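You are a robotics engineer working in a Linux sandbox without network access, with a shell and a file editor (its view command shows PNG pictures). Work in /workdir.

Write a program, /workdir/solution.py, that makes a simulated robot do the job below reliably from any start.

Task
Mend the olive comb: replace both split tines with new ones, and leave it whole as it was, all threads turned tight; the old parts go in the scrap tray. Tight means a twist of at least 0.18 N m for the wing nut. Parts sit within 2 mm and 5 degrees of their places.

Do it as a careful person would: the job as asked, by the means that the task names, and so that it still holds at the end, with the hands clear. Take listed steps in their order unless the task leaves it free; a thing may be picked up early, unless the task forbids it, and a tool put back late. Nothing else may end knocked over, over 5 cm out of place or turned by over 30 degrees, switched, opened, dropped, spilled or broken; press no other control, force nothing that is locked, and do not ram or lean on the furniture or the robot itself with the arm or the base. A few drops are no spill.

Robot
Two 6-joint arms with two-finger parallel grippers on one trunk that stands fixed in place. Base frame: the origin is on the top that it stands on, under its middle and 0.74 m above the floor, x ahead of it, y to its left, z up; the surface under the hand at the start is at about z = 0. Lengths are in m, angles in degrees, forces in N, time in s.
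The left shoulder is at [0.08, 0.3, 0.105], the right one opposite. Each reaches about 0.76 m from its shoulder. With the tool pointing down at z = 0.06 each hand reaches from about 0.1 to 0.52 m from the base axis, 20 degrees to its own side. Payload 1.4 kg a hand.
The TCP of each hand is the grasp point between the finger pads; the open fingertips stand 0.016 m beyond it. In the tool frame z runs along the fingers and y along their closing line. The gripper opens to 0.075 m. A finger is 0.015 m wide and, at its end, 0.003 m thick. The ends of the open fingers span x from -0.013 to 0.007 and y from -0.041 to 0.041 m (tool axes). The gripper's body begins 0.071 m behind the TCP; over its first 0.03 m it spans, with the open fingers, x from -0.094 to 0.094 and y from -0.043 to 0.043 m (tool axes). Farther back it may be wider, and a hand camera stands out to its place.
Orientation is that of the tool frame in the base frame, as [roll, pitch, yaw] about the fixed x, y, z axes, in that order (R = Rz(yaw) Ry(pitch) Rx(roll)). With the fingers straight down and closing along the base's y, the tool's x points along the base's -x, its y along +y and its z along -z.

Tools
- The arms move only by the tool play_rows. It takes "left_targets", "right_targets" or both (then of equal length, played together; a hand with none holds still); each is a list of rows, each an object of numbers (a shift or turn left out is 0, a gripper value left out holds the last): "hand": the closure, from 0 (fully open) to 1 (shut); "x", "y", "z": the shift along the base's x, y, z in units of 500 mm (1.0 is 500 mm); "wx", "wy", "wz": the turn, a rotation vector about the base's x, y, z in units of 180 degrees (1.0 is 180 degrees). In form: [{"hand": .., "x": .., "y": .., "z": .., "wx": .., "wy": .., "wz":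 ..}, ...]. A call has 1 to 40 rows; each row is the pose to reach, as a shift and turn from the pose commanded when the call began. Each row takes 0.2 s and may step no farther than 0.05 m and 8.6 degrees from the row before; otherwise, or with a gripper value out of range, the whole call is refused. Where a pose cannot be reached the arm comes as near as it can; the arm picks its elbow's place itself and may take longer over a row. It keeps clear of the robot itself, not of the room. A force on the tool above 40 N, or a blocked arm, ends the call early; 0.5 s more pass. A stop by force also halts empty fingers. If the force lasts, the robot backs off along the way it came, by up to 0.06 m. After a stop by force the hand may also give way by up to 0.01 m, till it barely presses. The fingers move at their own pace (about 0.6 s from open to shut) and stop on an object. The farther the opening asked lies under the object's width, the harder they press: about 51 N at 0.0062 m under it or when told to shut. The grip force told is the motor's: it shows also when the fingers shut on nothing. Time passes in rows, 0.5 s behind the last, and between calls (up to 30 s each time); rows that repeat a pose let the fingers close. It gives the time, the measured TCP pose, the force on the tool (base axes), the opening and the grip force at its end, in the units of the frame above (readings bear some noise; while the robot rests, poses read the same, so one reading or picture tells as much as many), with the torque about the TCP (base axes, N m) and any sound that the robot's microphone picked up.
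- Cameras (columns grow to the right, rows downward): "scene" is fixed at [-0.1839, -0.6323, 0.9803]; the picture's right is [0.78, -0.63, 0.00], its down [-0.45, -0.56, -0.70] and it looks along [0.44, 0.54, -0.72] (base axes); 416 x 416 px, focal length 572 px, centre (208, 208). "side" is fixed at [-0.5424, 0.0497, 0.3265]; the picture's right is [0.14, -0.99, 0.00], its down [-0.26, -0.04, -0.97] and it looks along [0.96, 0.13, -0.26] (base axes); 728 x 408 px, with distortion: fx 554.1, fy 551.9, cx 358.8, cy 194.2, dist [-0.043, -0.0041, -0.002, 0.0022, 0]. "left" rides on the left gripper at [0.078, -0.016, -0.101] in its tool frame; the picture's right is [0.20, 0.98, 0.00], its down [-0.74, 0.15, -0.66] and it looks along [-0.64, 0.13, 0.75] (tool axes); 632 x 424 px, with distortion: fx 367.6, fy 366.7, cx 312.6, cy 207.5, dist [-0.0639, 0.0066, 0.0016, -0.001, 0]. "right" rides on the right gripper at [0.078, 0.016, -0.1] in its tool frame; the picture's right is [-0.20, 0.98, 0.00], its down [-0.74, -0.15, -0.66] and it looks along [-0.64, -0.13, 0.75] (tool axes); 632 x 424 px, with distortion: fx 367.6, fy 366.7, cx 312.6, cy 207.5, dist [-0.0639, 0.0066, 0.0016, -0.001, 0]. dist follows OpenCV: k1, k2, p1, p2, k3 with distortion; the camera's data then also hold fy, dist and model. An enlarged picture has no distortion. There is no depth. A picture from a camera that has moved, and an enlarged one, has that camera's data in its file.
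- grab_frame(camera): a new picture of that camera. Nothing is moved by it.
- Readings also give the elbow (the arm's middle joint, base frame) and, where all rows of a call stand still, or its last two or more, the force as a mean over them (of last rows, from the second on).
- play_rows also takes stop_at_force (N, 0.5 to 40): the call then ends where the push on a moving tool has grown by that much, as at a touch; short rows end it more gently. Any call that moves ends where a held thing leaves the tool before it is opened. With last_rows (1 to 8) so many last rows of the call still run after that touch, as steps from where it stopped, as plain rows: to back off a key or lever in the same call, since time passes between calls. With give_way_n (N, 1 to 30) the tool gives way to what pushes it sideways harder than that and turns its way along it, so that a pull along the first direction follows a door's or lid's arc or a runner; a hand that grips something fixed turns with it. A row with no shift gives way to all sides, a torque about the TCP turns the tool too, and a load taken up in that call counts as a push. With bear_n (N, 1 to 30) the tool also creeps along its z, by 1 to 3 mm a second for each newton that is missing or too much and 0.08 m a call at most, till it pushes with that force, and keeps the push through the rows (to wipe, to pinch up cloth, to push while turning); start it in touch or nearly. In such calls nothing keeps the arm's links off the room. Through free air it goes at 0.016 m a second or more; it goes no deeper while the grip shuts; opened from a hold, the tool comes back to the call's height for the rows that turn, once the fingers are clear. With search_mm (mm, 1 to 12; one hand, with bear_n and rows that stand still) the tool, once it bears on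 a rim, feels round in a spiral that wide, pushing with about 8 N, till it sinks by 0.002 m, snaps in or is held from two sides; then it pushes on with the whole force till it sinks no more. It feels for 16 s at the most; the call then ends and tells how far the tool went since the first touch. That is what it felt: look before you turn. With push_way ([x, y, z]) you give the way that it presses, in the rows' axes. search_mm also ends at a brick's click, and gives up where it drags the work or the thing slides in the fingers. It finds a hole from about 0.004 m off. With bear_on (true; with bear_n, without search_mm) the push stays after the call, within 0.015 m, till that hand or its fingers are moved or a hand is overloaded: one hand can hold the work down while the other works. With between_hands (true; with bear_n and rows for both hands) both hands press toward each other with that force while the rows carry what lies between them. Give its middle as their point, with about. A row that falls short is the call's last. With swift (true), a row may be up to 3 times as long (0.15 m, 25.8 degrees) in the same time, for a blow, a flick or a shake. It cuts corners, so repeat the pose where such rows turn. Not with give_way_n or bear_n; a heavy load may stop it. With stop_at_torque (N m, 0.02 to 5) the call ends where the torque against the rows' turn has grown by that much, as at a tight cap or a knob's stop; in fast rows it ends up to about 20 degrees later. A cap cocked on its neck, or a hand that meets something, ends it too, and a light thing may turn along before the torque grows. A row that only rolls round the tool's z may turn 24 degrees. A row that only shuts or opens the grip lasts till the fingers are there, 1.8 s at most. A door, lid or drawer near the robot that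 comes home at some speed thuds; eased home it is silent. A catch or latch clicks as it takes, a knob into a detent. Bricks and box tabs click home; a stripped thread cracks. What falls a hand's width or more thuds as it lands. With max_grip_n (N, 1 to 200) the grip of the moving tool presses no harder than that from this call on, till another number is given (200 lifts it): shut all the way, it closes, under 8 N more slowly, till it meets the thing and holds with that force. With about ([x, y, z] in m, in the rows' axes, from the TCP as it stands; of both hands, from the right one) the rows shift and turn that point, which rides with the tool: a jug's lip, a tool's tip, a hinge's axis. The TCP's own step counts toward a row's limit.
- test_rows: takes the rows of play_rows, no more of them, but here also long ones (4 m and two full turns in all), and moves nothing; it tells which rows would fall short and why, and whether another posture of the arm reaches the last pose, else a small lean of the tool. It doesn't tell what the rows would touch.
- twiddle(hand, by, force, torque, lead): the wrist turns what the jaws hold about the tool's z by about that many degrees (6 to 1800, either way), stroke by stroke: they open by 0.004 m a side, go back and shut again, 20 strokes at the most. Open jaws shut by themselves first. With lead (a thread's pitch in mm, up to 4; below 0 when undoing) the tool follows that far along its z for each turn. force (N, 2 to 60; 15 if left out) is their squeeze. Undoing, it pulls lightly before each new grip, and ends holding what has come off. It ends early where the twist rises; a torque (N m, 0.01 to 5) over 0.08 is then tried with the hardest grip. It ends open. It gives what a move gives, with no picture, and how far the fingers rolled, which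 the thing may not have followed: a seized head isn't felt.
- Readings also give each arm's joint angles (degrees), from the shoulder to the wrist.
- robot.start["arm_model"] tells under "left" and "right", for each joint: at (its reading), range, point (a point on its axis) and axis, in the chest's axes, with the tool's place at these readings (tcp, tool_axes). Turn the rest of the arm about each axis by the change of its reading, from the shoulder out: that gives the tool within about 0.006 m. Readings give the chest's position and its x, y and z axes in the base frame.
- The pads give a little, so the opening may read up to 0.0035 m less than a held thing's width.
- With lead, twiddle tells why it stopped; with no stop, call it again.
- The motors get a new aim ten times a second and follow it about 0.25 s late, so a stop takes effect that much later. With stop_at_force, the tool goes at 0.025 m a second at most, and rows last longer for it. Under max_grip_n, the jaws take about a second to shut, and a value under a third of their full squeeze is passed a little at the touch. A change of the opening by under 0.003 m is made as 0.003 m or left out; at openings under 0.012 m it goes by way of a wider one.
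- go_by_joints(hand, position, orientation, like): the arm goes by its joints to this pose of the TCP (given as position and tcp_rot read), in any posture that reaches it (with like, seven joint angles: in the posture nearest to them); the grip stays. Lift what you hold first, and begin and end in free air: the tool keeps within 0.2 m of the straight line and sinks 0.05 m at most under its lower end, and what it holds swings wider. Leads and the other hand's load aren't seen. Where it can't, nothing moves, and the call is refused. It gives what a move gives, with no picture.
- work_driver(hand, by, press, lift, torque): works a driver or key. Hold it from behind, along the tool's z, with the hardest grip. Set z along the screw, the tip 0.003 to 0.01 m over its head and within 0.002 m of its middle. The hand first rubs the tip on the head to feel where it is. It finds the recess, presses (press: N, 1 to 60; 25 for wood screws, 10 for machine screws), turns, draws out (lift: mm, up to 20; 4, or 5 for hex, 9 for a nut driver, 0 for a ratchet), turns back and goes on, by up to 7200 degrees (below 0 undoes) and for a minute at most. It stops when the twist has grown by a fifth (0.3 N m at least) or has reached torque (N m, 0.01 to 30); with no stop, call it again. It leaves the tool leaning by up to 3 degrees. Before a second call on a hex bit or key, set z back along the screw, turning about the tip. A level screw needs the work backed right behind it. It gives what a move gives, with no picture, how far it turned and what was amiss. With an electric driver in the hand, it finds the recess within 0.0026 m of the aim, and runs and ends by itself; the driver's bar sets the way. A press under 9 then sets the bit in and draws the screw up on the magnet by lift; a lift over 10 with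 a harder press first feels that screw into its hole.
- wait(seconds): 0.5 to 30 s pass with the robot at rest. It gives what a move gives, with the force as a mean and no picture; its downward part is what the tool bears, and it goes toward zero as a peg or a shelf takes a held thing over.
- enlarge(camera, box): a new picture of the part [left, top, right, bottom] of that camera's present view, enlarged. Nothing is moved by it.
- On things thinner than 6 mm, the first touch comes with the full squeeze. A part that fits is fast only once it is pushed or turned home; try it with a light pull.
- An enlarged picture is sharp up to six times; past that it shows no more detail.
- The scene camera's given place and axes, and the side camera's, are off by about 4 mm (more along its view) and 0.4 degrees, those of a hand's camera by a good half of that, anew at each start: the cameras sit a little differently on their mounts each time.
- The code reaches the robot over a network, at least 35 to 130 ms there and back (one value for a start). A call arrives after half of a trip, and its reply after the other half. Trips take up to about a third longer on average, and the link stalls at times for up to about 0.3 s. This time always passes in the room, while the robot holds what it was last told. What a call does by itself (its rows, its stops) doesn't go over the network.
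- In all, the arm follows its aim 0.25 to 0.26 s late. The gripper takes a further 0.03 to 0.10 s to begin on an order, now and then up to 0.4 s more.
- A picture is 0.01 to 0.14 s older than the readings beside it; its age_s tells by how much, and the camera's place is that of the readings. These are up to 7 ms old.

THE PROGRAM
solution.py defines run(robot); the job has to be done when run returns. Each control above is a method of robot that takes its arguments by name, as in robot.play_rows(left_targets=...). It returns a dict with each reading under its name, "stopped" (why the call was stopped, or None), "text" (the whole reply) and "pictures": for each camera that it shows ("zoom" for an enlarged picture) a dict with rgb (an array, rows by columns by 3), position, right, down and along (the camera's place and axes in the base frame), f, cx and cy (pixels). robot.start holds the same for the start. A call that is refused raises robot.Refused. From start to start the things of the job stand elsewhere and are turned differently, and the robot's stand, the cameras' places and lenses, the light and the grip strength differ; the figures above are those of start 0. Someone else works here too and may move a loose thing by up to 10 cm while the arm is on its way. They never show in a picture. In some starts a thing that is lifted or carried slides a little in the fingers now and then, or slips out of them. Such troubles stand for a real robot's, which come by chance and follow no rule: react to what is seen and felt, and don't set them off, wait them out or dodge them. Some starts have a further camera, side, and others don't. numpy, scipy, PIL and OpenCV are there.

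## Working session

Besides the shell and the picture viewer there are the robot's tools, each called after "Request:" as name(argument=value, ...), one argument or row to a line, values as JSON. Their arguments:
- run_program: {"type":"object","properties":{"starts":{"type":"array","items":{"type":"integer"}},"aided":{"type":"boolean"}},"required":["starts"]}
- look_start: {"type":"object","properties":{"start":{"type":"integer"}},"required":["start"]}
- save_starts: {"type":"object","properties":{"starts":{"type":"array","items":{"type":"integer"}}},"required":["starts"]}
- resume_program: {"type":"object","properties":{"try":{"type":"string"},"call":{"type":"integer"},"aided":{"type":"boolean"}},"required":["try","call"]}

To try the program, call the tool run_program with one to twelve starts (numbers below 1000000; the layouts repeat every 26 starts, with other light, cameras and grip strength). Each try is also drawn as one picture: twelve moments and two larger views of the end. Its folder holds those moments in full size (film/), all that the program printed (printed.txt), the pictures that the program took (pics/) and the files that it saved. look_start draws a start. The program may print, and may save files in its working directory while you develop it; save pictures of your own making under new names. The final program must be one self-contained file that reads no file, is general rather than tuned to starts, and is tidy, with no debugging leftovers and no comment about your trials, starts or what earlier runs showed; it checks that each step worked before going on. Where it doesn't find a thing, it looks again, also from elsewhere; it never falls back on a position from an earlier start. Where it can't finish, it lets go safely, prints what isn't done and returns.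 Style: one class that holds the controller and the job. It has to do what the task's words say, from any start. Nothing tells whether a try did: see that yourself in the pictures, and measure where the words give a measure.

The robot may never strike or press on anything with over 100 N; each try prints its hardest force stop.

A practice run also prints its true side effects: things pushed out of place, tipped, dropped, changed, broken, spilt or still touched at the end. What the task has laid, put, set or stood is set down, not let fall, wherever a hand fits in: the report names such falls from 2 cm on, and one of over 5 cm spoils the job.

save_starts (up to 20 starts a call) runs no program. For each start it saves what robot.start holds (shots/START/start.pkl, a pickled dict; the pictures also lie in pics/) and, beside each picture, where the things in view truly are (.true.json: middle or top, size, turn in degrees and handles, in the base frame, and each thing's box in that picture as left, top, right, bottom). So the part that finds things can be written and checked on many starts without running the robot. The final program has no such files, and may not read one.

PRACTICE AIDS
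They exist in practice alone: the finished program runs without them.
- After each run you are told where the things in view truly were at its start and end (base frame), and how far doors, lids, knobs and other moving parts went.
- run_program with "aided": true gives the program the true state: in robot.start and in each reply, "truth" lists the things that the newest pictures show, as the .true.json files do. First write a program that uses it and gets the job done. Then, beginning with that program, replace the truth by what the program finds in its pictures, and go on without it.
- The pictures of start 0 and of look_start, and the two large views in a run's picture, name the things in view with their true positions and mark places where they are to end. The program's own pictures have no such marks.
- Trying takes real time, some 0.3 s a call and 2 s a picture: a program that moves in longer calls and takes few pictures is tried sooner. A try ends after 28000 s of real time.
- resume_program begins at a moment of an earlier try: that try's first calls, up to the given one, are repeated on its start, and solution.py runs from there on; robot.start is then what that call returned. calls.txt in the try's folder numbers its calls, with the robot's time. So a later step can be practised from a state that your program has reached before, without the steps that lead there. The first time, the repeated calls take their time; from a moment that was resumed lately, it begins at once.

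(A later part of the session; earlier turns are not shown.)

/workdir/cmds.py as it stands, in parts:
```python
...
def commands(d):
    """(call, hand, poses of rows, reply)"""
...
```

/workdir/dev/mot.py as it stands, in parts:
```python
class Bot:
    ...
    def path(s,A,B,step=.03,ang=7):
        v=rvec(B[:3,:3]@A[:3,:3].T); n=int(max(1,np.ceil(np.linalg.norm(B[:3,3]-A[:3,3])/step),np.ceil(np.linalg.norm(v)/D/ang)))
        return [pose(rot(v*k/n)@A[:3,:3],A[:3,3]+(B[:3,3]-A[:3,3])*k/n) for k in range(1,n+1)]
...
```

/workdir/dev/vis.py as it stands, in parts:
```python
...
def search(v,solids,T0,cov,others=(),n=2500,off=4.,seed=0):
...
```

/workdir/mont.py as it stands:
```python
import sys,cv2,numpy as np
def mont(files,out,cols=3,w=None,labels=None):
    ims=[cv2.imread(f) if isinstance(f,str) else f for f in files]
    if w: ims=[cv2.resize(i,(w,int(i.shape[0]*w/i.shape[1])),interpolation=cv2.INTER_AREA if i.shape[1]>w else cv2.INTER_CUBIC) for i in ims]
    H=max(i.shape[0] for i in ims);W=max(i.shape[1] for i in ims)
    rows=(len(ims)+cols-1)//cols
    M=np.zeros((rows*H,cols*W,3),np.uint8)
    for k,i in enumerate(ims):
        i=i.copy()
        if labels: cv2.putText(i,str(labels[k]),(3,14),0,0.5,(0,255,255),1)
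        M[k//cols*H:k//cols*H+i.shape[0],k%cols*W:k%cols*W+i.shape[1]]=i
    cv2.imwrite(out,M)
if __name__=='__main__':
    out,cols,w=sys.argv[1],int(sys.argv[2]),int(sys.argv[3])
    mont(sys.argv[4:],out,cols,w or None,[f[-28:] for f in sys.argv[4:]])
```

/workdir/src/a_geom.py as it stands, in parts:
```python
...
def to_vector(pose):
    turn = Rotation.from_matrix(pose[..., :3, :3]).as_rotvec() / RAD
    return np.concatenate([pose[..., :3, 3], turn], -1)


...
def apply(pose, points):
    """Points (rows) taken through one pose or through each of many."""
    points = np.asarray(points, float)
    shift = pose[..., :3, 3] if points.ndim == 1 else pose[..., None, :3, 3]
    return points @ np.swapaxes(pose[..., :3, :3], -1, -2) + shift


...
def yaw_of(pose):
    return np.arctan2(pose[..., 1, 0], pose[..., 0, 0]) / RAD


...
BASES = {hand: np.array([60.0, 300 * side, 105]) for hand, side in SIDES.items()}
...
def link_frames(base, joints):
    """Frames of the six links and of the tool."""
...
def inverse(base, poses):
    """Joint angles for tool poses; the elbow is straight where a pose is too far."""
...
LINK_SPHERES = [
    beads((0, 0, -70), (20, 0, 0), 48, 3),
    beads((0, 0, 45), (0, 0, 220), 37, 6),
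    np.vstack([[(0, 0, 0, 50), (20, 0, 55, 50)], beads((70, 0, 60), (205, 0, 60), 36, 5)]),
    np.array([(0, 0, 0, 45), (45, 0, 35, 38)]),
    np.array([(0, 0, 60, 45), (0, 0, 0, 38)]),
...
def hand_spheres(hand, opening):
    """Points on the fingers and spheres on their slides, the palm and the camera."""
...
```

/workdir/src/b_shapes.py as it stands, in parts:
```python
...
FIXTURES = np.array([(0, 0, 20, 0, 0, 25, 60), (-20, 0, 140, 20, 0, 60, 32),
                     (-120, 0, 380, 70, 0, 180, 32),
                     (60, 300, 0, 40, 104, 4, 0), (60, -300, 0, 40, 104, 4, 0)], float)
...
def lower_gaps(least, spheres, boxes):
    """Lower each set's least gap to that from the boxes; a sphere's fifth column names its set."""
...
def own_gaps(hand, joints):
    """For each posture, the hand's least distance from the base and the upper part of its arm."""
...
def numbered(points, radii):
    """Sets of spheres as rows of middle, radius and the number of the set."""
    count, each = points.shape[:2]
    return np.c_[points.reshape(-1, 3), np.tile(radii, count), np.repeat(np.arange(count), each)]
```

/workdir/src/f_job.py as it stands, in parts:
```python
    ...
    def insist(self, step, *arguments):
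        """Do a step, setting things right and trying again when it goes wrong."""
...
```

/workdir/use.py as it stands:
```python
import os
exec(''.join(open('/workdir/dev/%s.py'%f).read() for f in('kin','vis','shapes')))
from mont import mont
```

```bash
cd /workdir && sed -n 150,160p src/b_shapes.py; cat > /tmp/t.py <<'EOF'
import sys; sys.path.insert(0,'/workdir')
from cmds import *
def fg(h,q):
    F=link_frames(BASES[h],q); G=LINK_SPHERES+[hand_spheres(h,16)]
    P=np.concatenate([apply(f,g[:,:3]) for f,g in zip(F,G)][2:],-2); R=np.concatenate([g[:,3] for g in G][2:])
    o=[]
    for b in FIXTURES:
        l=np.full(len(q),30.); lower_gaps(l,numbered(P,R),b[None]); o.append(l)
    return np.array(o).T
good=[]
for d in sorted(glob.glob('/workdir/runs/03*')):
    try: L=list(commands(d))
    except Exception as e: continue
    for n,h,P,r in L:
        q=inverse(BASES[h],P); m=re.search(r"row (\d+): the arm would meet",r['text'])
        if m:
            i=int(m[1])-1
            if own_gaps(h,q[[i]])[0]>20: print(d[-12:],n,h,i,to_vector(P[i])[:3].round(),yaw_of(P[i]).round(),fg(h,q[[max(i-1,0),i]]).round(1).tolist(),np.round(r[('left' if h=='right' else 'right')+'_position'],2))
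        elif 'out of reach' not in r['text'] and not r['stopped']:
            k=norm(P[:,:2,3],axis=1)<220
            if k.any(): g=fg(h,q[k]); i=g.min(1).argmin(); good.append((g.min(),d[-12:],n,h,P[k][i,:3,3].round(),g[i].round(1)))
good.sort(key=lambda x:x[0])
for g in good[:12]: print(*g[1:])
EOF
python3 /tmp/t.py
```

```text
                         spheres=None if kind == "leaflet" else box_spheres(boxes))
            for kind, (solids, boxes, points) in table.items()}


SHAPES = make_shapes()
POLE = np.vstack([beads((0, 0, 5), (0, 0, 45), 64, 2), beads((0, 0, 90), (-380, 0, 900), 42, 22)])
FIXTURES = np.array([(0, 0, 20, 0, 0, 25, 60), (-20, 0, 140, 20, 0, 60, 32),
                     (-120, 0, 380, 70, 0, 180, 32),
                     (60, 300, 0, 40, 104, 4, 0), (60, -300, 0, 40, 104, 4, 0)], float)
LOAD_SPACE = np.array([(0, 0, 55, 125, 20, 55, 0)])  # holds all that the comb or the block carries
OWN_BOXES = [np.array([(8, 0, -50, 8, 0, 50, 46)]), np.array([(0, 0, 132, 0, 0, 132, 36)])]
/034_start71 61 right 4 [ 106. -125.  130.] -2.0 [[30.0, 30.0, 30.0, 30.0, 30.0], [30.0, 30.0, 30.0, 30.0, 30.0]] [0.22 0.44 0.17]
035_start101 56 right 6 [130.  67.   6.] -132.0 [[-13.7, -9.3, 30.0, 30.0, 30.0], [-13.0, -14.1, 30.0, 30.0, 30.0]] [0.22 0.44 0.17]
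035_start101 70 right 3 [128.  68.   6.] -130.0 [[-15.6, -12.5, 30.0, 30.0, 30.0], [-13.6, -15.1, 30.0, 30.0, 30.0]] [0.22 0.44 0.17]
/035_start71 623 right 0 [111. 122.   4.] -42.0 [[30.0, 30.0, 30.0, 30.0, 30.0], [30.0, 30.0, 30.0, 30.0, 30.0]] [0.23 0.43 0.17]
/035_start71 625 right 0 [112. 123.   3.] -50.0 [[30.0, 30.0, 30.0, 30.0, 30.0], [30.0, 30.0, 30.0, 30.0, 30.0]] [0.23 0.43 0.17]
/035_start71 627 right 0 [113. 124.   3.] -58.0 [[30.0, 30.0, 30.0, 30.0, 30.0], [30.0, 30.0, 30.0, 30.0, 30.0]] [0.23 0.43 0.17]
/035_start71 630 right 0 [115. 126.   3.] -74.0 [[30.0, 30.0, 30.0, 30.0, 30.0], [30.0, 30.0, 30.0, 30.0, 30.0]] [0.23 0.43 0.17]
/035_start71 632 right 0 [116. 127.   3.] -82.0 [[30.0, 30.0, 30.0, 30.0, 30.0], [30.0, 30.0, 30.0, 30.0, 30.0]] [0.23 0.43 0.17]
/035_start71 634 right 0 [118. 128.   3.] -90.0 [[30.0, 30.0, 30.0, 30.0, 30.0], [30.0, 30.0, 30.0, 30.0, 30.0]] [0.23 0.43 0.17]
/035_start71 636 right 0 [119. 128.   3.] -98.0 [[30.0, 30.0, 30.0, 30.0, 30.0], [30.0, 30.0, 30.0, 30.0, 30.0]] [0.23 0.43 0.17]
036_start118 365 right 1 [253. -48. 389.] 140.0 [[30.0, 30.0, 30.0, 30.0, 30.0], [30.0, 30.0, 30.0, 30.0, 30.0]] [0.2  0.05 0.18]
/034_start71 483 right [145. -55. 206.] [30.  14.2 -9.9 30.  30. ]
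/034_start71 563 right [148. -46. 227.] [30.  14.4 -7.7 30.  30. ]
/034_start93 41 left [154. -51.  -0.] [-7.5  2.1 30.  30.  30. ]
/034_start71 585 right [164. -67. 205.] [30.  22.3 -5.5 30.  30. ]
035_start101 125 right [135. 106.  67.] [25.8 -5.4 30.  30.  30. ]
035_start105 517 right [172. -22.  18.] [-4.9  1.1 30.  30.  30. ]
035_start105 486 right [171. -23.  19.] [-4.3  0.1 30.  30.  30. ]
035_start101 133 right [133. 106.  68.] [27.2 -4.2 30.  30.  30. ]
/032_start62 289 left [190. -23.  33.] [ 9.2 -4.1 30.  30.  30. ]
/032_start62 290 left [190. -23.  33.] [ 9.2 -4.1 30.  30.  30. ]
/032_start62 288 left [190. -22.  28.] [ 8.7 -3.9 30.  30.  30. ]
/034_start71 511 right [156. -72. 178.] [30.  15.8 -3.5 30.  30. ]
```

```bash
cd /workdir && cat > tl.sh <<'EOF'
# tl.sh RUN FROM TO [regex to drop]
awk -v a=$2 -v b=$3 '$1>=a && $1<=b' /workdir/runs/$1/log.txt | grep -v " match \|height\|fingers q\|offsets\|hover\|sinks${4:+\\|$4}" | sed 's/RuntimeError: //; s/\[.insist., //; s/  */ /g' | cut -c1-${W:-150}
EOF
for r in 115 112 106; do echo == $r; grep "DROPPED\|fallen\|TROUBLE\|relay\|slide comb" runs/036_start$r/log.txt | cut -c1-130; done; echo; bash tl.sh 036_start118 88 400 "track.*q 0\.[0-3]" | head -70
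```

```text
== 115
27 22 slide comb by [ -8. -25.   1.]
35 63 slide comb by [-10.   1.   5.]
59 100 slide comb by [  7. -12.   2.]
265 446 DROPPED ['tine 2'] [298. -22. 137.]
265 446 TROUBLE RuntimeError: let fall for practice ['insist', 'scrap', 'lay_down', 'bring', 'approach', 'travel', 'play_']
281 463 fallen tine 2 True gap -0 z 10 lean 94
312 503 fallen tine 2 True gap 30 z 10 lean 94
566 840 DROPPED ['second nut'] [292. -25.  69.]
566 840 TROUBLE RuntimeError: let fall for practice ['insist', 'fit_nut', 'start_thread', 'approach', 'travel', 'play_']
582 857 fallen second nut True gap 30 z 0 lean 0
582 857 relay second nut
== 112
27 22 slide comb by [-37.   6.   4.]
267 414 DROPPED ['first spare'] [522. 274. 170.]
267 414 TROUBLE RuntimeError: let fall for practice ['insist', 'fit', 'bring', 'approach', 'travel', 'play_']
283 436 fallen first spare False gap 30 z 30 lean 108
286 441 TROUBLE RuntimeError: the first spare is not where it was ['insist', 'recover', 'retrieve', 'pick', 'take', 'approach', 's
300 464 fallen first spare True gap 30 z 10 lean 94
300 464 relay first spare
414 586 DROPPED ['first nut'] [369. 223. 100.]
414 586 TROUBLE RuntimeError: let fall for practice ['insist', 'fit_nut', 'start_thread', 'approach', 'travel', 'play_']
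436 606 fallen first nut True gap 30 z 0 lean 0
== 106
28 24 slide comb by [-18.  -4.  -1.]
142 210 slide comb by [-30. -19.  -4.]
243 383 DROPPED ['bar'] [347.  26. 145.]
243 383 TROUBLE RuntimeError: let fall for practice ['insist', 'lay_aside', 'lay_down', 'bring', 'approach', 'travel', 'play_']
259 404 fallen bar True gap 1 z 0 lean 0
274 429 DROPPED ['tine 2'] [450.  -0. 214.]
274 429 TROUBLE RuntimeError: let fall for practice ['insist', 'scrap', 'lay_down', 'bring', 'approach', 'travel', 'play_']
317 479 fallen tine 2 False gap 1 z 28 lean 102
356 525 fallen tine 2 True gap 30 z 10 lean 94
455 638 slide comb by [  16. -103.  -12.]
500 692 slide comb by [-17.  42.  11.]
536 740 slide comb by [-1.  4.  6.]
626 886 DROPPED ['second nut'] [ 347. -118.   86.]
626 886 TROUBLE RuntimeError: let fall for practice ['insist', 'fit_nut', 'start_thread', 'approach', 'travel', 'play_']
676 946 TROUBLE RuntimeError: cannot find the second nut ['insist', 'recover', 'retrieve', 'seek']
735 1020 TROUBLE RuntimeError: cannot find the second nut ['insist', 'recover', 'retrieve', 'seek']
749 1040 fallen second nut False gap 30 z 28 lean 179
749 1040 relay second nut
886 1161 fallen second nut True gap 30 z 0 lean 0
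1119 1432 slide comb by [-16. -32.   1.]

91 161 closed on first nut 15.9
95 170 closed on first nut 15.9
103 182 closed on first nut 15.9
106 186 pull first nut 48.8 -> 60.4
107 188 put first nut lean 0 cost 0.6
108 190 DROPPED ['first nut'] [334. 50. 78.]
108 190 TROUBLE let fall for practice 'lay_aside', 'lay_down', 'bring', 'approach', 'travel', 'play_']
109 191 closed on first nut 0.0
124 211 track first nut q 0.57 [125. 166. 165.] [272. 85. 12. -72. -80. 102.]
124 211 track first nut q 0.40 [140. 151. 149.] [270. 84. 20. 105. -79. -29.]
124 211 track first nut q 0.43 [148. 130. 128.] [271. 87. 18. 91. -72. -23.]
124 211 fallen first nut False gap 8 z 12 lean 88
124 211 slide comb by [21. -5. -4.]
132 232 pick first nut left cost 15.3 rank 61
135 237 spot left first nut 0.68 [ 256. 75. -118.]
135 237 spot left first nut 0.60 [255. 80. -36.]
135 237 spot left first nut 0.59 [275. 60. 47.]
142 244 TEXT stopped in row 1 (left hand): the force on the tool passed its limit at 40 N (the readings are from after the stop); the commanded pose i
142 244 TROUBLE the left arm fell short: stopped in row 1 (left hand): the force on the tool passed its limit at 40 N (the readings are from after the
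145 248 back off 2 16.14381422845969
152 255 track first nut q 0.42 [51. 54. 49.] [287. 93. 7. 73. -28. 118.]
152 255 track first nut q 0.42 [63. 62. 32.] [295. 92. 8. -7. -76. 100.]
152 255 track first nut q 0.52 [70. 68. 26.] [296. 92. 11. -13. -82. 93.]
152 255 track first nut q 0.40 [51. 49. 31.] [287. 93. 26. 100. -89. 33.]
162 268 TROUBLE no free way for the left arm 'recover', 'retrieve', 'seek', 'views_of', 'travel', 'route']
171 278 track first nut q 0.56 [61. 65. 56.] [300. 91. 4. 76. -13. -60.]
171 278 track first nut q 0.60 [63. 63. 57.] [301. 90. 6. 79. -19. -58.]
171 278 track first nut q 0.47 [52. 51. 47.] [296. 87. 17. 135. -80. -7.]
179 286 TROUBLE no free way for the left arm 'recover', 'retrieve', 'seek', 'views_of', 'travel', 'route']
187 294 track first nut q 0.43 [48. 50. 49.] [ 288. 87. 20. 96. -104. 102.]
193 301 track first nut q 0.64 [162. 150. 158.] [299. 87. 11. 92. -26. -55.]
193 301 track first nut q 0.65 [159. 150. 159.] [299. 87. 11. -27. -98. 82.]
193 301 track first nut q 0.65 [163. 150. 159.] [299. 87. 11. -27. -98. 82.]
193 301 track first nut q 0.65 [161. 149. 159.] [299. 87. 12. -27. -98. 82.]
193 301 track first nut q 0.40 [131. 124. 129.] [ 299. 82. 19. -49. -125. 48.]
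193 301 fallen first nut False gap 14 z 9 lean 90
193 301 TROUBLE the first nut has fallen where it cannot be gripped 'recover', 'retrieve']
201 330 track first nut q 0.40 [27. 53. 50.] [ 297. 80. 22. -58. -101. -33.]
219 354 track first nut q 0.65 [167. 155. 171.] [300. 90. 11. 91. -26. -55.]
219 354 track first nut q 0.66 [165. 156. 169.] [300. 90. 11. 91. -26. -55.]
219 354 track first nut q 0.42 [141. 135. 152.] [299. 89. 14. 104. -72. -19.]
219 354 track first nut q 0.40 [175. 138. 154.] [301. 87. 13. -68. -90. 100.]
219 354 fallen first nut False gap 11 z 9 lean 90
219 354 TROUBLE the first nut has fallen where it cannot be gripped 'recover', 'retrieve']
227 383 track first nut q 0.42 [63. 59. 63.] [296. 91. 1. 1. -71. 107.]
227 383 track first nut q 0.42 [62. 57. 56.] [285. 93. 12. 66. -33. 113.]
227 383 track first nut q 0.40 [55. 51. 52.] [283. 94. 20. 58. 69. -8.]
227 383 track first nut q 0.43 [49. 42. 49.] [291. 91. 20. 99. 114. -57.]
233 390 track first nut q 0.65 [159. 153. 158.] [300. 87. 12. -27. -98. 83.]
233 390 track first nut q 0.65 [159. 152. 160.] [300. 88. 12. 92. -25. -55.]
233 390 track first nut q 0.64 [161. 150. 158.] [300. 87. 13. 92. -25. -56.]
233 390 fallen first nut False gap 13 z 12 lean 90
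233 390 slide comb by [-9. 12. -1.]
245 409 spot right comb 0.57 [386. 138. -7.]
245 409 spot right comb 0.40 [386. 137. 171.]
245 409 spot right comb 0.27 [506. 127. 179.]
256 420 pick first nut right cost 21.2 rank 27
259 424 spot right first nut 0.78 [285. 82. 149.]
259 424 spot right first nut 0.76 [293. 103. 0.]
259 424 spot right first nut 0.73 [286. 83. 75.]
266 430 closed on first nut 12.200000000000001
266 430 TROUBLE the fingers do not hold the first nut 'recover', 'retrieve', 'pick', 'take', 'close_on']
274 439 track first nut q 0.42 [52. 44. 53.] [301. 91. 32. 34. -99. 13.]
274 439 track first nut q 0.42 [60. 56. 57.] [290. 84. 8. -19. 60. 64.]
274 439 track first nut q 0.43 [44. 46. 50.] [288. 81. 16. -38. 60. 63.]
274 439 track first nut q 0.40 [47. 54. 46.] [303. 91. 40. 45. -92. 19.]
286 453 track first nut q 0.46 [15. 16. 30.] [292. 80. 14. -77. -38. -82.]
286 453 track first nut q 0.54 [ 0. 18. 30.] [303. 100. 22. 107. 75. -89.]
286 453 track first nut q 0.45 [19. 21. 33.] [292. 83. 10. -28. 62. 70.]
286 453 track first nut q 0.45 [14. 20. 32.] [ 303. 99. 26. 72. -108. 27.]
```

```bash
cd /workdir && cat vl.py; ls runs/036_start118/k/*.jpg | sed 's/.*\///; s/.jpg//' | awk '$1>108 && $1<196' | tr '\n' ' '; grep "match" runs/036_start118/log.txt | awk '$1>=132 && $1<=142' | cut -c1-120; cd runs/036_start118/k && python3 ../../../mont.py /workdir/v/a.png 3 500 0120.jpg 0122.jpg 0124.jpg 0134.jpg 0135.jpg 0189.jpg 0191.jpg 0193.jpg
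```

```text
import sys,pickle,re,cv2,numpy as np
from use import *
L=pickle.load(open(sys.argv[1]+'/log.pkl','rb'))
S=[l for l in L if re.search(sys.argv[2],l['tag']) and 'pic' in l]
if len(sys.argv)>5: S=S[slice(*[int(x) if x else None for x in sys.argv[5].split(':')])]
def im(l):
    i=View(l['pic']).rgb[...,::-1].copy()
    for o in l.get('o',[]):
        if o is not None:
            for u,n,sh,w in zip(o['u'],o['n'],o['shift'],o['w']):
                p=(u+n*sh)*16; cv2.circle(i,(int(p[0]),int(p[1])),14,(255,255,0) if w>.4 else (255,0,255),-1,cv2.LINE_AA,4)
    return i
mont([im(l) for l in S],'v/a.png',int(sys.argv[3]),int(sys.argv[4]) or None,[l['tag'] for l in S]); print(len(S))
0110 0114 0116 0118 0120 0122 0124 0126 0132 0134 0135 0148 0150 0152 0154 0156 0158 0160 0162 0167 0169 0171 0173 0175 0177 0179 0183 0185 0187 0189 0191 0193 132 232 match left comb q 0.70 n 446 [-5.2  0.8 -2.9  0.2  0.9 -0. ] False
134 237 match left first nut q 0.56 n 149 [ 0.2  0.8 -0.3 -0.3 -1.1  0.1] False
134 237 match left first nut q 0.57 n 148 [ 0.2  0.6 -0.4 -0.3 -1.3  0.1] True
135 237 match left first nut q 0.17 n 71 [-0.6  0.3  2.8  0.1  0.2  0. ] False
135 237 match left first nut q 0.18 n 86 [ 4.3 -1.5  2.   0.6  1.6 -0.1] False
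135 237 match left first nut q 0.23 n 82 [-2.3  1.2  9.9 -0.3 -1.2  0.1] False
```

View /workdir/v/a.png

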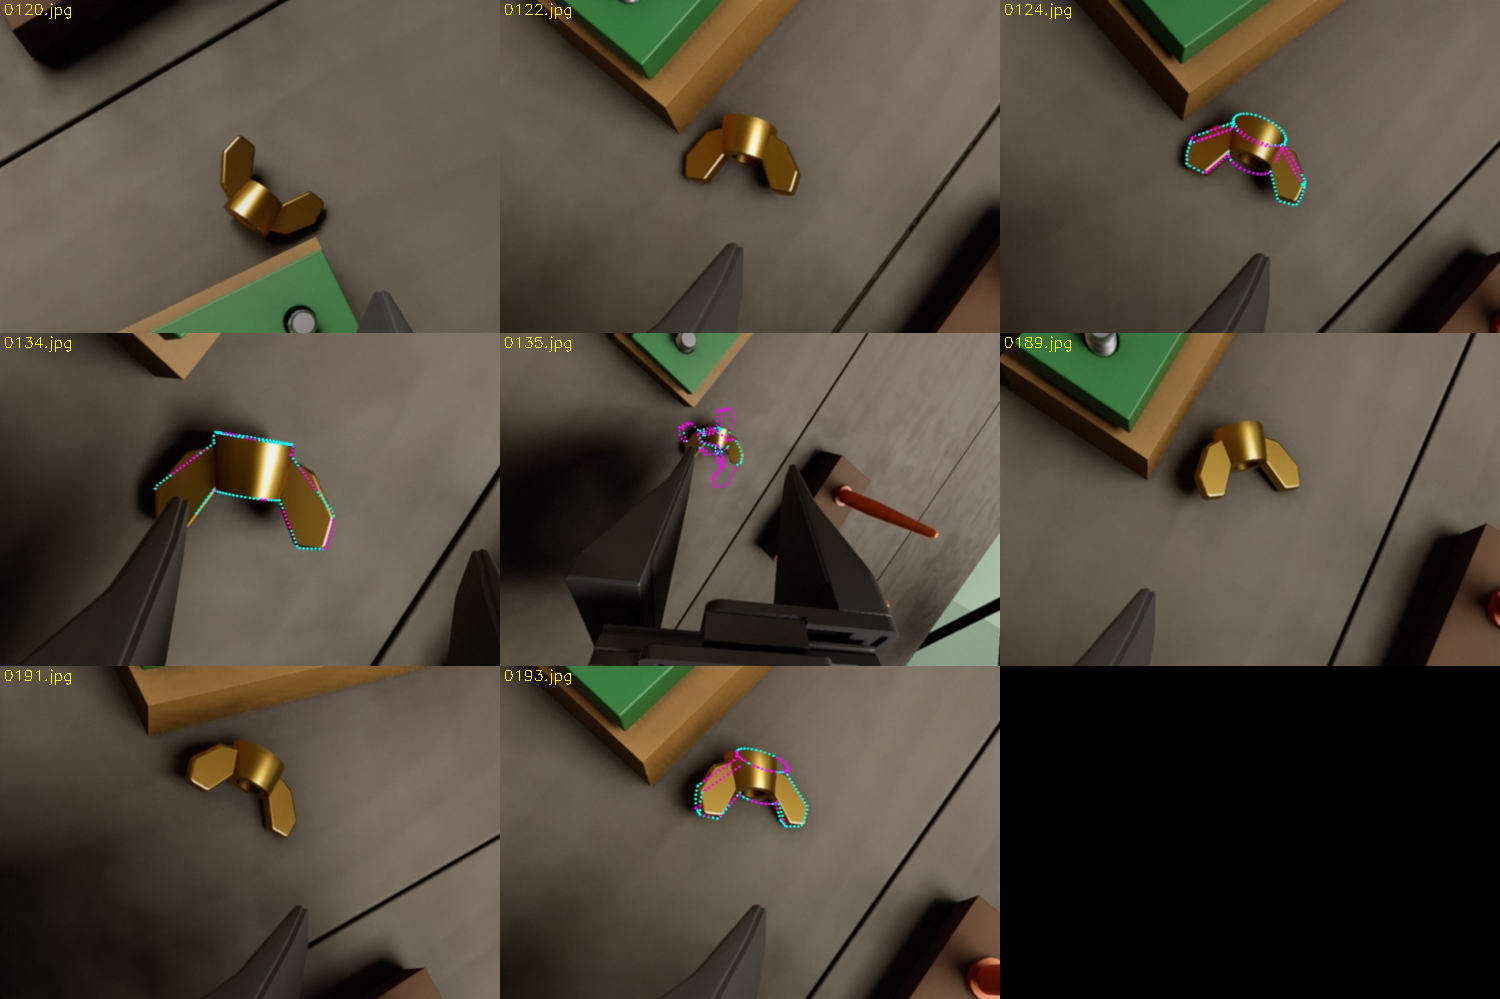

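```bash
cd /workdir && grep -n "^NIP\|^DOWNWARD" src/*.py; echo == 120; bash tl.sh 036_start120 88 400 "track.*q 0\.[0-4]\|spot\|closed" | head -30; echo == 104; grep "DROPPED\|fallen\|TROUBLE\|relay\|slide comb\|pick second spare" runs/036_start104/log.txt | cut -c1-110 | head -16; echo == 107;  bash tl.sh 036_start107 88 420 "spot\|closed\|pull" | head -50
```

```text
src/a_geom.py:151:DOWNWARD = spin("x", 180)
src/a_geom.py:155:NIP = move(1, 0, 10)  # the point between the fingertips at which parts are held
== 120
93 140 pull first nut 48.7 -> 48.0
104 154 pull first nut 49.4 -> 48.2
112 167 pull first nut 50.1 -> 61.1
113 168 put first nut lean 0 cost 0.7
114 170 DROPPED ['first nut'] [ 194. -110. 106.]
114 170 TROUBLE let fall for practice 'lay_aside', 'lay_down', 'bring', 'approach', 'travel', 'play_']
128 182 track first nut q 0.77 [46. 51. 38.] [ 190. -136. 4. -34. -99. 93.]
208 222 TROUBLE the right camera cannot be brought to look 'recover', 'retrieve', 'seek', 'views_of', 'viewpoint']
224 238 track first nut q 0.50 [22. 0. 17.] [ 183. -137. 24. 123. -73. 83.]
224 238 track first nut q 0.53 [19. 0. 23.] [ 190. -136. 4. -42. -63. 137.]
224 238 track first nut q 0.58 [19. 0. 23.] [ 191. -136. 2. -44. -71. 129.]
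224 238 track first nut q 0.59 [17. 0. 23.] [ 185. -137. 4. 52. 5. -58.]
224 238 track first nut q 0.53 [19. 0. 30.] [ 189. -135. 19. 112. -49. -14.]
230 244 track first nut q 0.69 [132. 126. 135.] [ 192. -137. 8. 90. -32. -46.]
230 244 track first nut q 0.69 [131. 128. 134.] [ 192. -137. 8. 90. -32. -46.]
230 244 track first nut q 0.69 [131. 125. 133.] [ 192. -137. 8. -35. -101. 90.]
230 244 track first nut q 0.69 [131. 135. 135.] [ 192. -137. 9. 95. -21. -56.]
230 244 track first nut q 0.68 [132. 128. 134.] [ 192. -137. 8. -36. -101. 90.]
230 244 fallen first nut False gap 28 z 11 lean 92
230 244 TROUBLE the first nut has fallen where it cannot be gripped 'recover', 'retrieve']
249 292 track first nut q 0.65 [135. 110. 134.] [ 192. -135. 7. -34. -101. 89.]
249 292 track first nut q 0.62 [ 97. 132. 135.] [ 192. -135. 7. 92. -33. -45.]
249 292 fallen first nut False gap 25 z 9 lean 92
249 292 slide comb by [14. 8. 1.]
257 306 pick first nut right cost 22.3 rank 25
260 309 TROUBLE the first nut is not where it was 'recover', 'retrieve', 'pick', 'take', 'approach', 'see', 'lose']
274 324 track first nut q 0.65 [154. 137. 135.] [ 192. -137. 10. 93. -22. -53.]
274 324 fallen first nut False gap 30 z 9 lean 91
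274 324 TROUBLE the first nut has fallen where it cannot be gripped 'recover', 'retrieve']
288 366 track first nut q 0.68 [136. 150. 124.] [ 191. -136. 9. 91. -22. -55.]
== 104
121 166 DROPPED ['first nut'] [295. 325.  83.]
121 166 TROUBLE RuntimeError: let fall for practice ['insist', 'lay_aside', 'lay_down', 'bring', 'approach', '
137 186 fallen first nut True gap 27 z 0 lean 0
302 426 pick second spare left cost 6.2 rank 5
310 436 DROPPED ['second spare'] [449. 290. 179.]
310 436 TROUBLE RuntimeError: let fall for practice ['insist', 'fit', 'bring', 'approach', 'travel', 'play_']
326 460 fallen second spare True gap 9 z 10 lean 94
326 460 pick second spare left cost 6.8 rank 6
355 498 fallen second spare True gap 30 z 10 lean 94
355 498 pick second spare left cost 6.3 rank 6
381 533 fallen second spare True gap 30 z 10 lean 94
381 533 pick second spare left cost 6.3 rank 6
406 565 fallen second spare True gap 30 z 10 lean 94
406 565 pick second spare left cost 6.3 rank 6
431 600 fallen second spare True gap 30 z 10 lean 94
431 600 pick second spare left cost 6.3 rank 6
== 107
121 175 put first nut lean 0 cost 0.7
128 184 ===== take off the second nut cpu 12
128 184 strokes second nut left 18 138.0 least 3.0
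200 318 put second nut lean 0 cost 0.7
207 327 ===== take off the bar cpu 15
207 327 pick bar left cost 10.4 rank 1
217 340 put bar lean 0 cost 3.9
218 343 DROPPED ['bar'] [220. 216. 69.]
218 343 TROUBLE let fall for practice 'lay_aside', 'lay_down', 'bring', 'approach', 'travel', 'play_']
228 356 track bar q 0.76 [255. 274. 240.] [ 256. 218. 1. 0. -1. -132.]
228 356 track bar q 0.71 [259. 275. 240.] [256. 218. 1. -1. -0. 48.]
228 356 track bar q 0.76 [255. 275. 240.] [ 256. 218. 1. 0. -1. -132.]
228 356 track bar q 0.38 [273. 272. 245.] [264. 225. 13. -48. -21. 45.]
228 356 track bar q 0.54 [261. 290. 236.] [ 255. 218. 4. 3. 2. -131.]
234 366 track bar q 0.77 [278. 270. 279.] [ 254. 220. 1. 1. -2. -132.]
234 366 track bar q 0.77 [278. 269. 279.] [254. 220. 0. -1. -1. 48.]
234 366 track bar q 0.74 [275. 264. 279.] [254. 219. 0. -3. -1. 48.]
234 366 track bar q 0.80 [195. 194. 199.] [253. 220. 13. 163. 73. 1.]
234 366 track bar q 0.64 [242. 267. 273.] [270. 238. 1. -2. -0. 48.]
234 366 fallen bar True gap 13 z 0 lean 0
234 366 pick bar left cost 8.9 rank 0
243 380 TEXT stopped in row 6 (left hand): the held thing left the tool; the commanded pose is now the measured one time_s: 379.7 | left_position: [0.
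243 380 TROUBLE the left arm fell short: stopped in row 6 (left hand): the held thing left the tool; the commanded pose is now the measured one 'recov
254 394 track bar q 0.39 [294. 236. 285.] [251. 217. 6. 26. 11. 46.]
254 394 track bar q 0.55 [210. 166. 202.] [ 259. 217. 16. 66. -152. -37.]
254 394 track bar q 0.48 [297. 242. 281.] [ 256. 221. 0. -8. 19. -132.]
254 394 track bar q 0.37 [289. 222. 292.] [248. 205. 13. -39. -18. 45.]
254 394 track bar q 0.78 [296. 247. 271.] [ 258. 220. -1. 1. -3. -133.]
260 401 track bar q 0.82 [179. 183. 187.] [257. 219. 11. 165. 71. -0.]
260 401 track bar q 0.47 [200. 201. 207.] [ 253. 218. 36. -133. -58. 18.]
260 401 track bar q 0.79 [249. 256. 263.] [257. 219. -1. -0. 0. 47.]
260 401 track bar q 0.39 [265. 267. 277.] [257. 215. 14. -59. -25. 42.]
260 401 track bar q 0.79 [249. 256. 263.] [257. 219. -1. -0. 0. 47.]
260 401 fallen bar True gap 9 z 0 lean 0
260 401 pick bar left cost 8.9 rank 0
270 417 put bar lean 0 cost 3.9
283 435 track bar q 0.77 [284. 232. 254.] [ 207. 219. 0. -1. 4. -138.]
283 435 track bar q 0.80 [200. 158. 174.] [ 207. 219. 12. 64. -167. -5.]
283 435 track bar q 0.41 [203. 193. 161.] [188. 213. 14. -54. 141. -63.]
283 435 track bar q 0.79 [200. 158. 174.] [ 207. 219. 12. -165. -63. 2.]
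283 435 track bar q 0.65 [203. 162. 115.] [202. 214. 14. -63. 167. 11.]
289 445 track bar q 0.40 [309. 267. 288.] [ 206. 218. 15. 22. -56. -128.]
289 445 track bar q 0.34 [206. 188. 203.] [ 205. 221. 86. 88. -99. -112.]
289 445 track bar q 0.78 [294. 246. 214.] [ 205. 220. 1. 0. -2. -138.]
289 445 track bar q 0.36 [326. 282. 310.] [ 202. 215. 33. 26. -66. -125.]
289 445 track bar q 0.32 [189. 247. 316.] [199. 248. 87. -10. 95. -82.]
289 445 fallen bar True gap 30 z 0 lean 0
289 445 ===== scrap split tine 5 cpu 35
289 445 pick tine 5 left cost 7.0 rank 0
299 462 put tine 5 lean 76 cost 1.8
```

```bash
cd /workdir && bash tl.sh 036_start107 299 360 "closed\|pull\|q 0\.[012]" | head -40; bash tl.sh 036_start106 626 676 "closed\|pull\|q 0\.[012]" | head -30; grep "match" runs/036_start120/log.txt | awk '$1>=257 && $1<=260' | cut -c1-120;  ls runs/036_start107/k/*.jpg | sed 's/.*\///; s/.jpg//' | awk '$1>299 && $1<330' | tr '\n' ' '; ls runs/036_start106/k/*.jpg | sed 's/.*\///; s/.jpg//' | awk '$1>626 && $1<660' | tr '\n' ' '
```

```text
299 462 put tine 5 lean 76 cost 1.8
300 465 DROPPED ['tine 5'] [252. -48. 99.]
300 465 TROUBLE let fall for practice 'scrap', 'lay_down', 'bring', 'approach', 'travel', 'play_']
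317 481 spot scene tine 5 0.53 [ 756. -211. -129.]
318 481 spot scene tine 5 0.53 [ 450. -307. -160.]
319 481 spot scene tine 5 0.53 [ 440. -311. 14.]
321 481 spot side tine 5 0.48 [811. 80. 107.]
322 481 spot side tine 5 0.47 [808. 89. -77.]
323 481 spot side tine 5 0.47 [821. 86. -95.]
325 481 spot right tine 5 0.58 [ 421. -132. -92.]
325 481 spot right tine 5 0.57 [ 391. -173. -175.]
325 481 spot right tine 5 0.55 [ 415. -161. 147.]
326 481 spot left tine 5 0.60 [653. 117. 9.]
326 481 spot left tine 5 0.55 [ 413. -167. 143.]
326 481 spot left tine 5 0.54 [ 428. -149. 142.]
328 488 spot scene tine 5 0.57 [ 443. -318. 28.]
329 488 spot scene tine 5 0.56 [ 520. -355. 119.]
330 488 spot scene tine 5 0.56 [343. 40. 28.]
332 488 spot side tine 5 0.54 [812. 78. 103.]
333 488 spot side tine 5 0.54 [812. 90. -74.]
334 488 spot side tine 5 0.54 [552. 11. 149.]
336 488 spot right tine 5 0.61 [ 421. -133. -92.]
336 488 spot right tine 5 0.58 [ 416. -147. 92.]
336 488 spot right tine 5 0.56 [ 416. -156. 139.]
337 488 spot left tine 5 0.63 [ -4. 774. -78.]
337 488 spot left tine 5 0.55 [ 79. 746. -122.]
337 488 spot left tine 5 0.52 [ -2. 747. 108.]
339 492 spot scene tine 5 0.58 [ 748. -220. 46.]
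340 492 spot scene tine 5 0.52 [ 523. -352. 108.]
341 492 spot scene tine 5 0.52 [ 445. -323. 36.]
343 492 spot side tine 5 0.50 [811. 76. 96.]
344 492 spot side tine 5 0.50 [817. 88. -85.]
345 492 spot side tine 5 0.48 [552. 10. 150.]
347 492 spot right tine 5 0.60 [ 421. -133. -96.]
347 492 spot right tine 5 0.58 [ 416. -148. 89.]
347 492 spot right tine 5 0.56 [ 417. -156. 139.]
348 492 spot left tine 5 0.45 [172. 555. 83.]
348 492 spot left tine 5 0.43 [205. 477. 120.]
348 492 spot left tine 5 0.43 [173. 557. -95.]
351 498 spot scene tine 5 0.50 [ 706. -267. -130.]
626 886 DROPPED ['second nut'] [ 347. -118. 86.]
626 886 TROUBLE let fall for practice 'fit_nut', 'start_thread', 'approach', 'travel', 'play_']
636 898 track second nut q 0.37 [44. 32. 39.] [ 313. -163. 20. -65. 76. 66.]
636 898 track second nut q 0.41 [61. 30. 22.] [ 314. -148. 24. 45. -68. 62.]
636 898 track second nut q 0.38 [51. 26. 27.] [ 318. -146. 18. 50. -73. 54.]
636 898 track second nut q 0.44 [58. 32. 27.] [ 309. -152. 10. 23. 40. -93.]
636 898 track second nut q 0.46 [47. 22. 20.] [ 314. -167. 12. -71. 68. 113.]
642 907 track second nut q 0.30 [152. 142. 154.] [ 313. -145. 20. 41. -60. 63.]
642 907 track second nut q 0.33 [109. 125. 122.] [ 307. -153. 26. 110. 89. -20.]
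648 914 track second nut q 0.35 [42. 32. 31.] [ 376. -137. 45. 91. -31. 139.]
648 914 track second nut q 0.43 [32. 24. 22.] [ 405. -143. 40. -120. -5. 70.]
648 914 track second nut q 0.43 [31. 25. 21.] [ 400. -147. 36. -11. -93. -74.]
648 914 track second nut q 0.49 [28. 18. 19.] [ 378. -137. 35. 15. 95. -10.]
648 914 track second nut q 0.49 [20. 13. 16.] [ 400. -139. 26. 1. -81. -11.]
654 920 track second nut q 0.37 [120. 98. 103.] [ 374. -150. 59. -127. 23. -117.]
654 920 track second nut q 0.37 [109. 111. 83.] [ 372. -146. 36. 122. -7. 127.]
654 920 track second nut q 0.36 [113. 98. 100.] [ 377. -147. 40. -154. 15. -83.]
655 920 spot scene second nut 0.46 [ 309. -158. 77.]
656 920 spot scene second nut 0.46 [ 309. -158. -96.]
657 920 spot scene second nut 0.38 [ 426. 94. -205.]
664 929 track second nut q 0.32 [136. 146. 169.] [ 310. -149. 20. 44. 39. -92.]
664 929 track second nut q 0.33 [104. 120. 126.] [ 310. -151. 29. 87. -96. 49.]
664 929 track second nut q 0.33 [151. 152. 165.] [ 313. -146. 16. 49. 40. -93.]
664 929 track second nut q 0.32 [108. 116. 145.] [ 309. -153. 32. 102. -114. 27.]
664 929 track second nut q 0.30 [171. 163. 134.] [ 311. -150. 28. 46. -73. 65.]
670 938 track second nut q 0.47 [ 0. 27. 22.] [ 312. -168. 16. -59. 65. 50.]
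670 938 track second nut q 0.60 [ 0. 21. 18.] [ 313. -146. 19. 84. 73. -65.]
670 938 track second nut q 0.48 [ 0. 28. 15.] [ 311. -167. 17. -60. -53. -79.]
670 938 track second nut q 0.61 [ 0. 21. 19.] [ 315. -156. 6. -54. 35. 78.]
670 938 track second nut q 0.66 [ 0. 22. 15.] [ 314. -160. 20. -67. -76. -55.]
257 306 match right comb q 0.80 n 245 [ 0.1 -5.5  1.7  0.3 -0.6 -1.1] False
259 309 match right first nut q 0.45 n 287 [-2.8  0.1  0.8 -0.4  1.4 -0.4] False
259 309 match right first nut q 0.46 n 288 [-2.9  0.1  0.7 -0.4  1.5 -0.4] True
260 309 match right first nut q 0.25 n 78 [ 6.4  1.   3.9 -0.2  1.5 -0. ] False
260 309 match right first nut q 0.20 n 91 [ 0.3  0.1 -0.5 -0.   0.2 -0. ] False
260 309 match right first nut q 0.21 n 99 [-2.1 -0.6  4.4  0.2 -0.6 -0. ] False
0302 0306 0308 0310 0312 0314 0316 0317 0318 0319 0320 0321 0322 0323 0324 0325 0326 0328 0329 0628 0632 0634 0636 0638 0640 0642 0644 0646 0648 0650 0652 0654 0655 0656 0657 0658 
```

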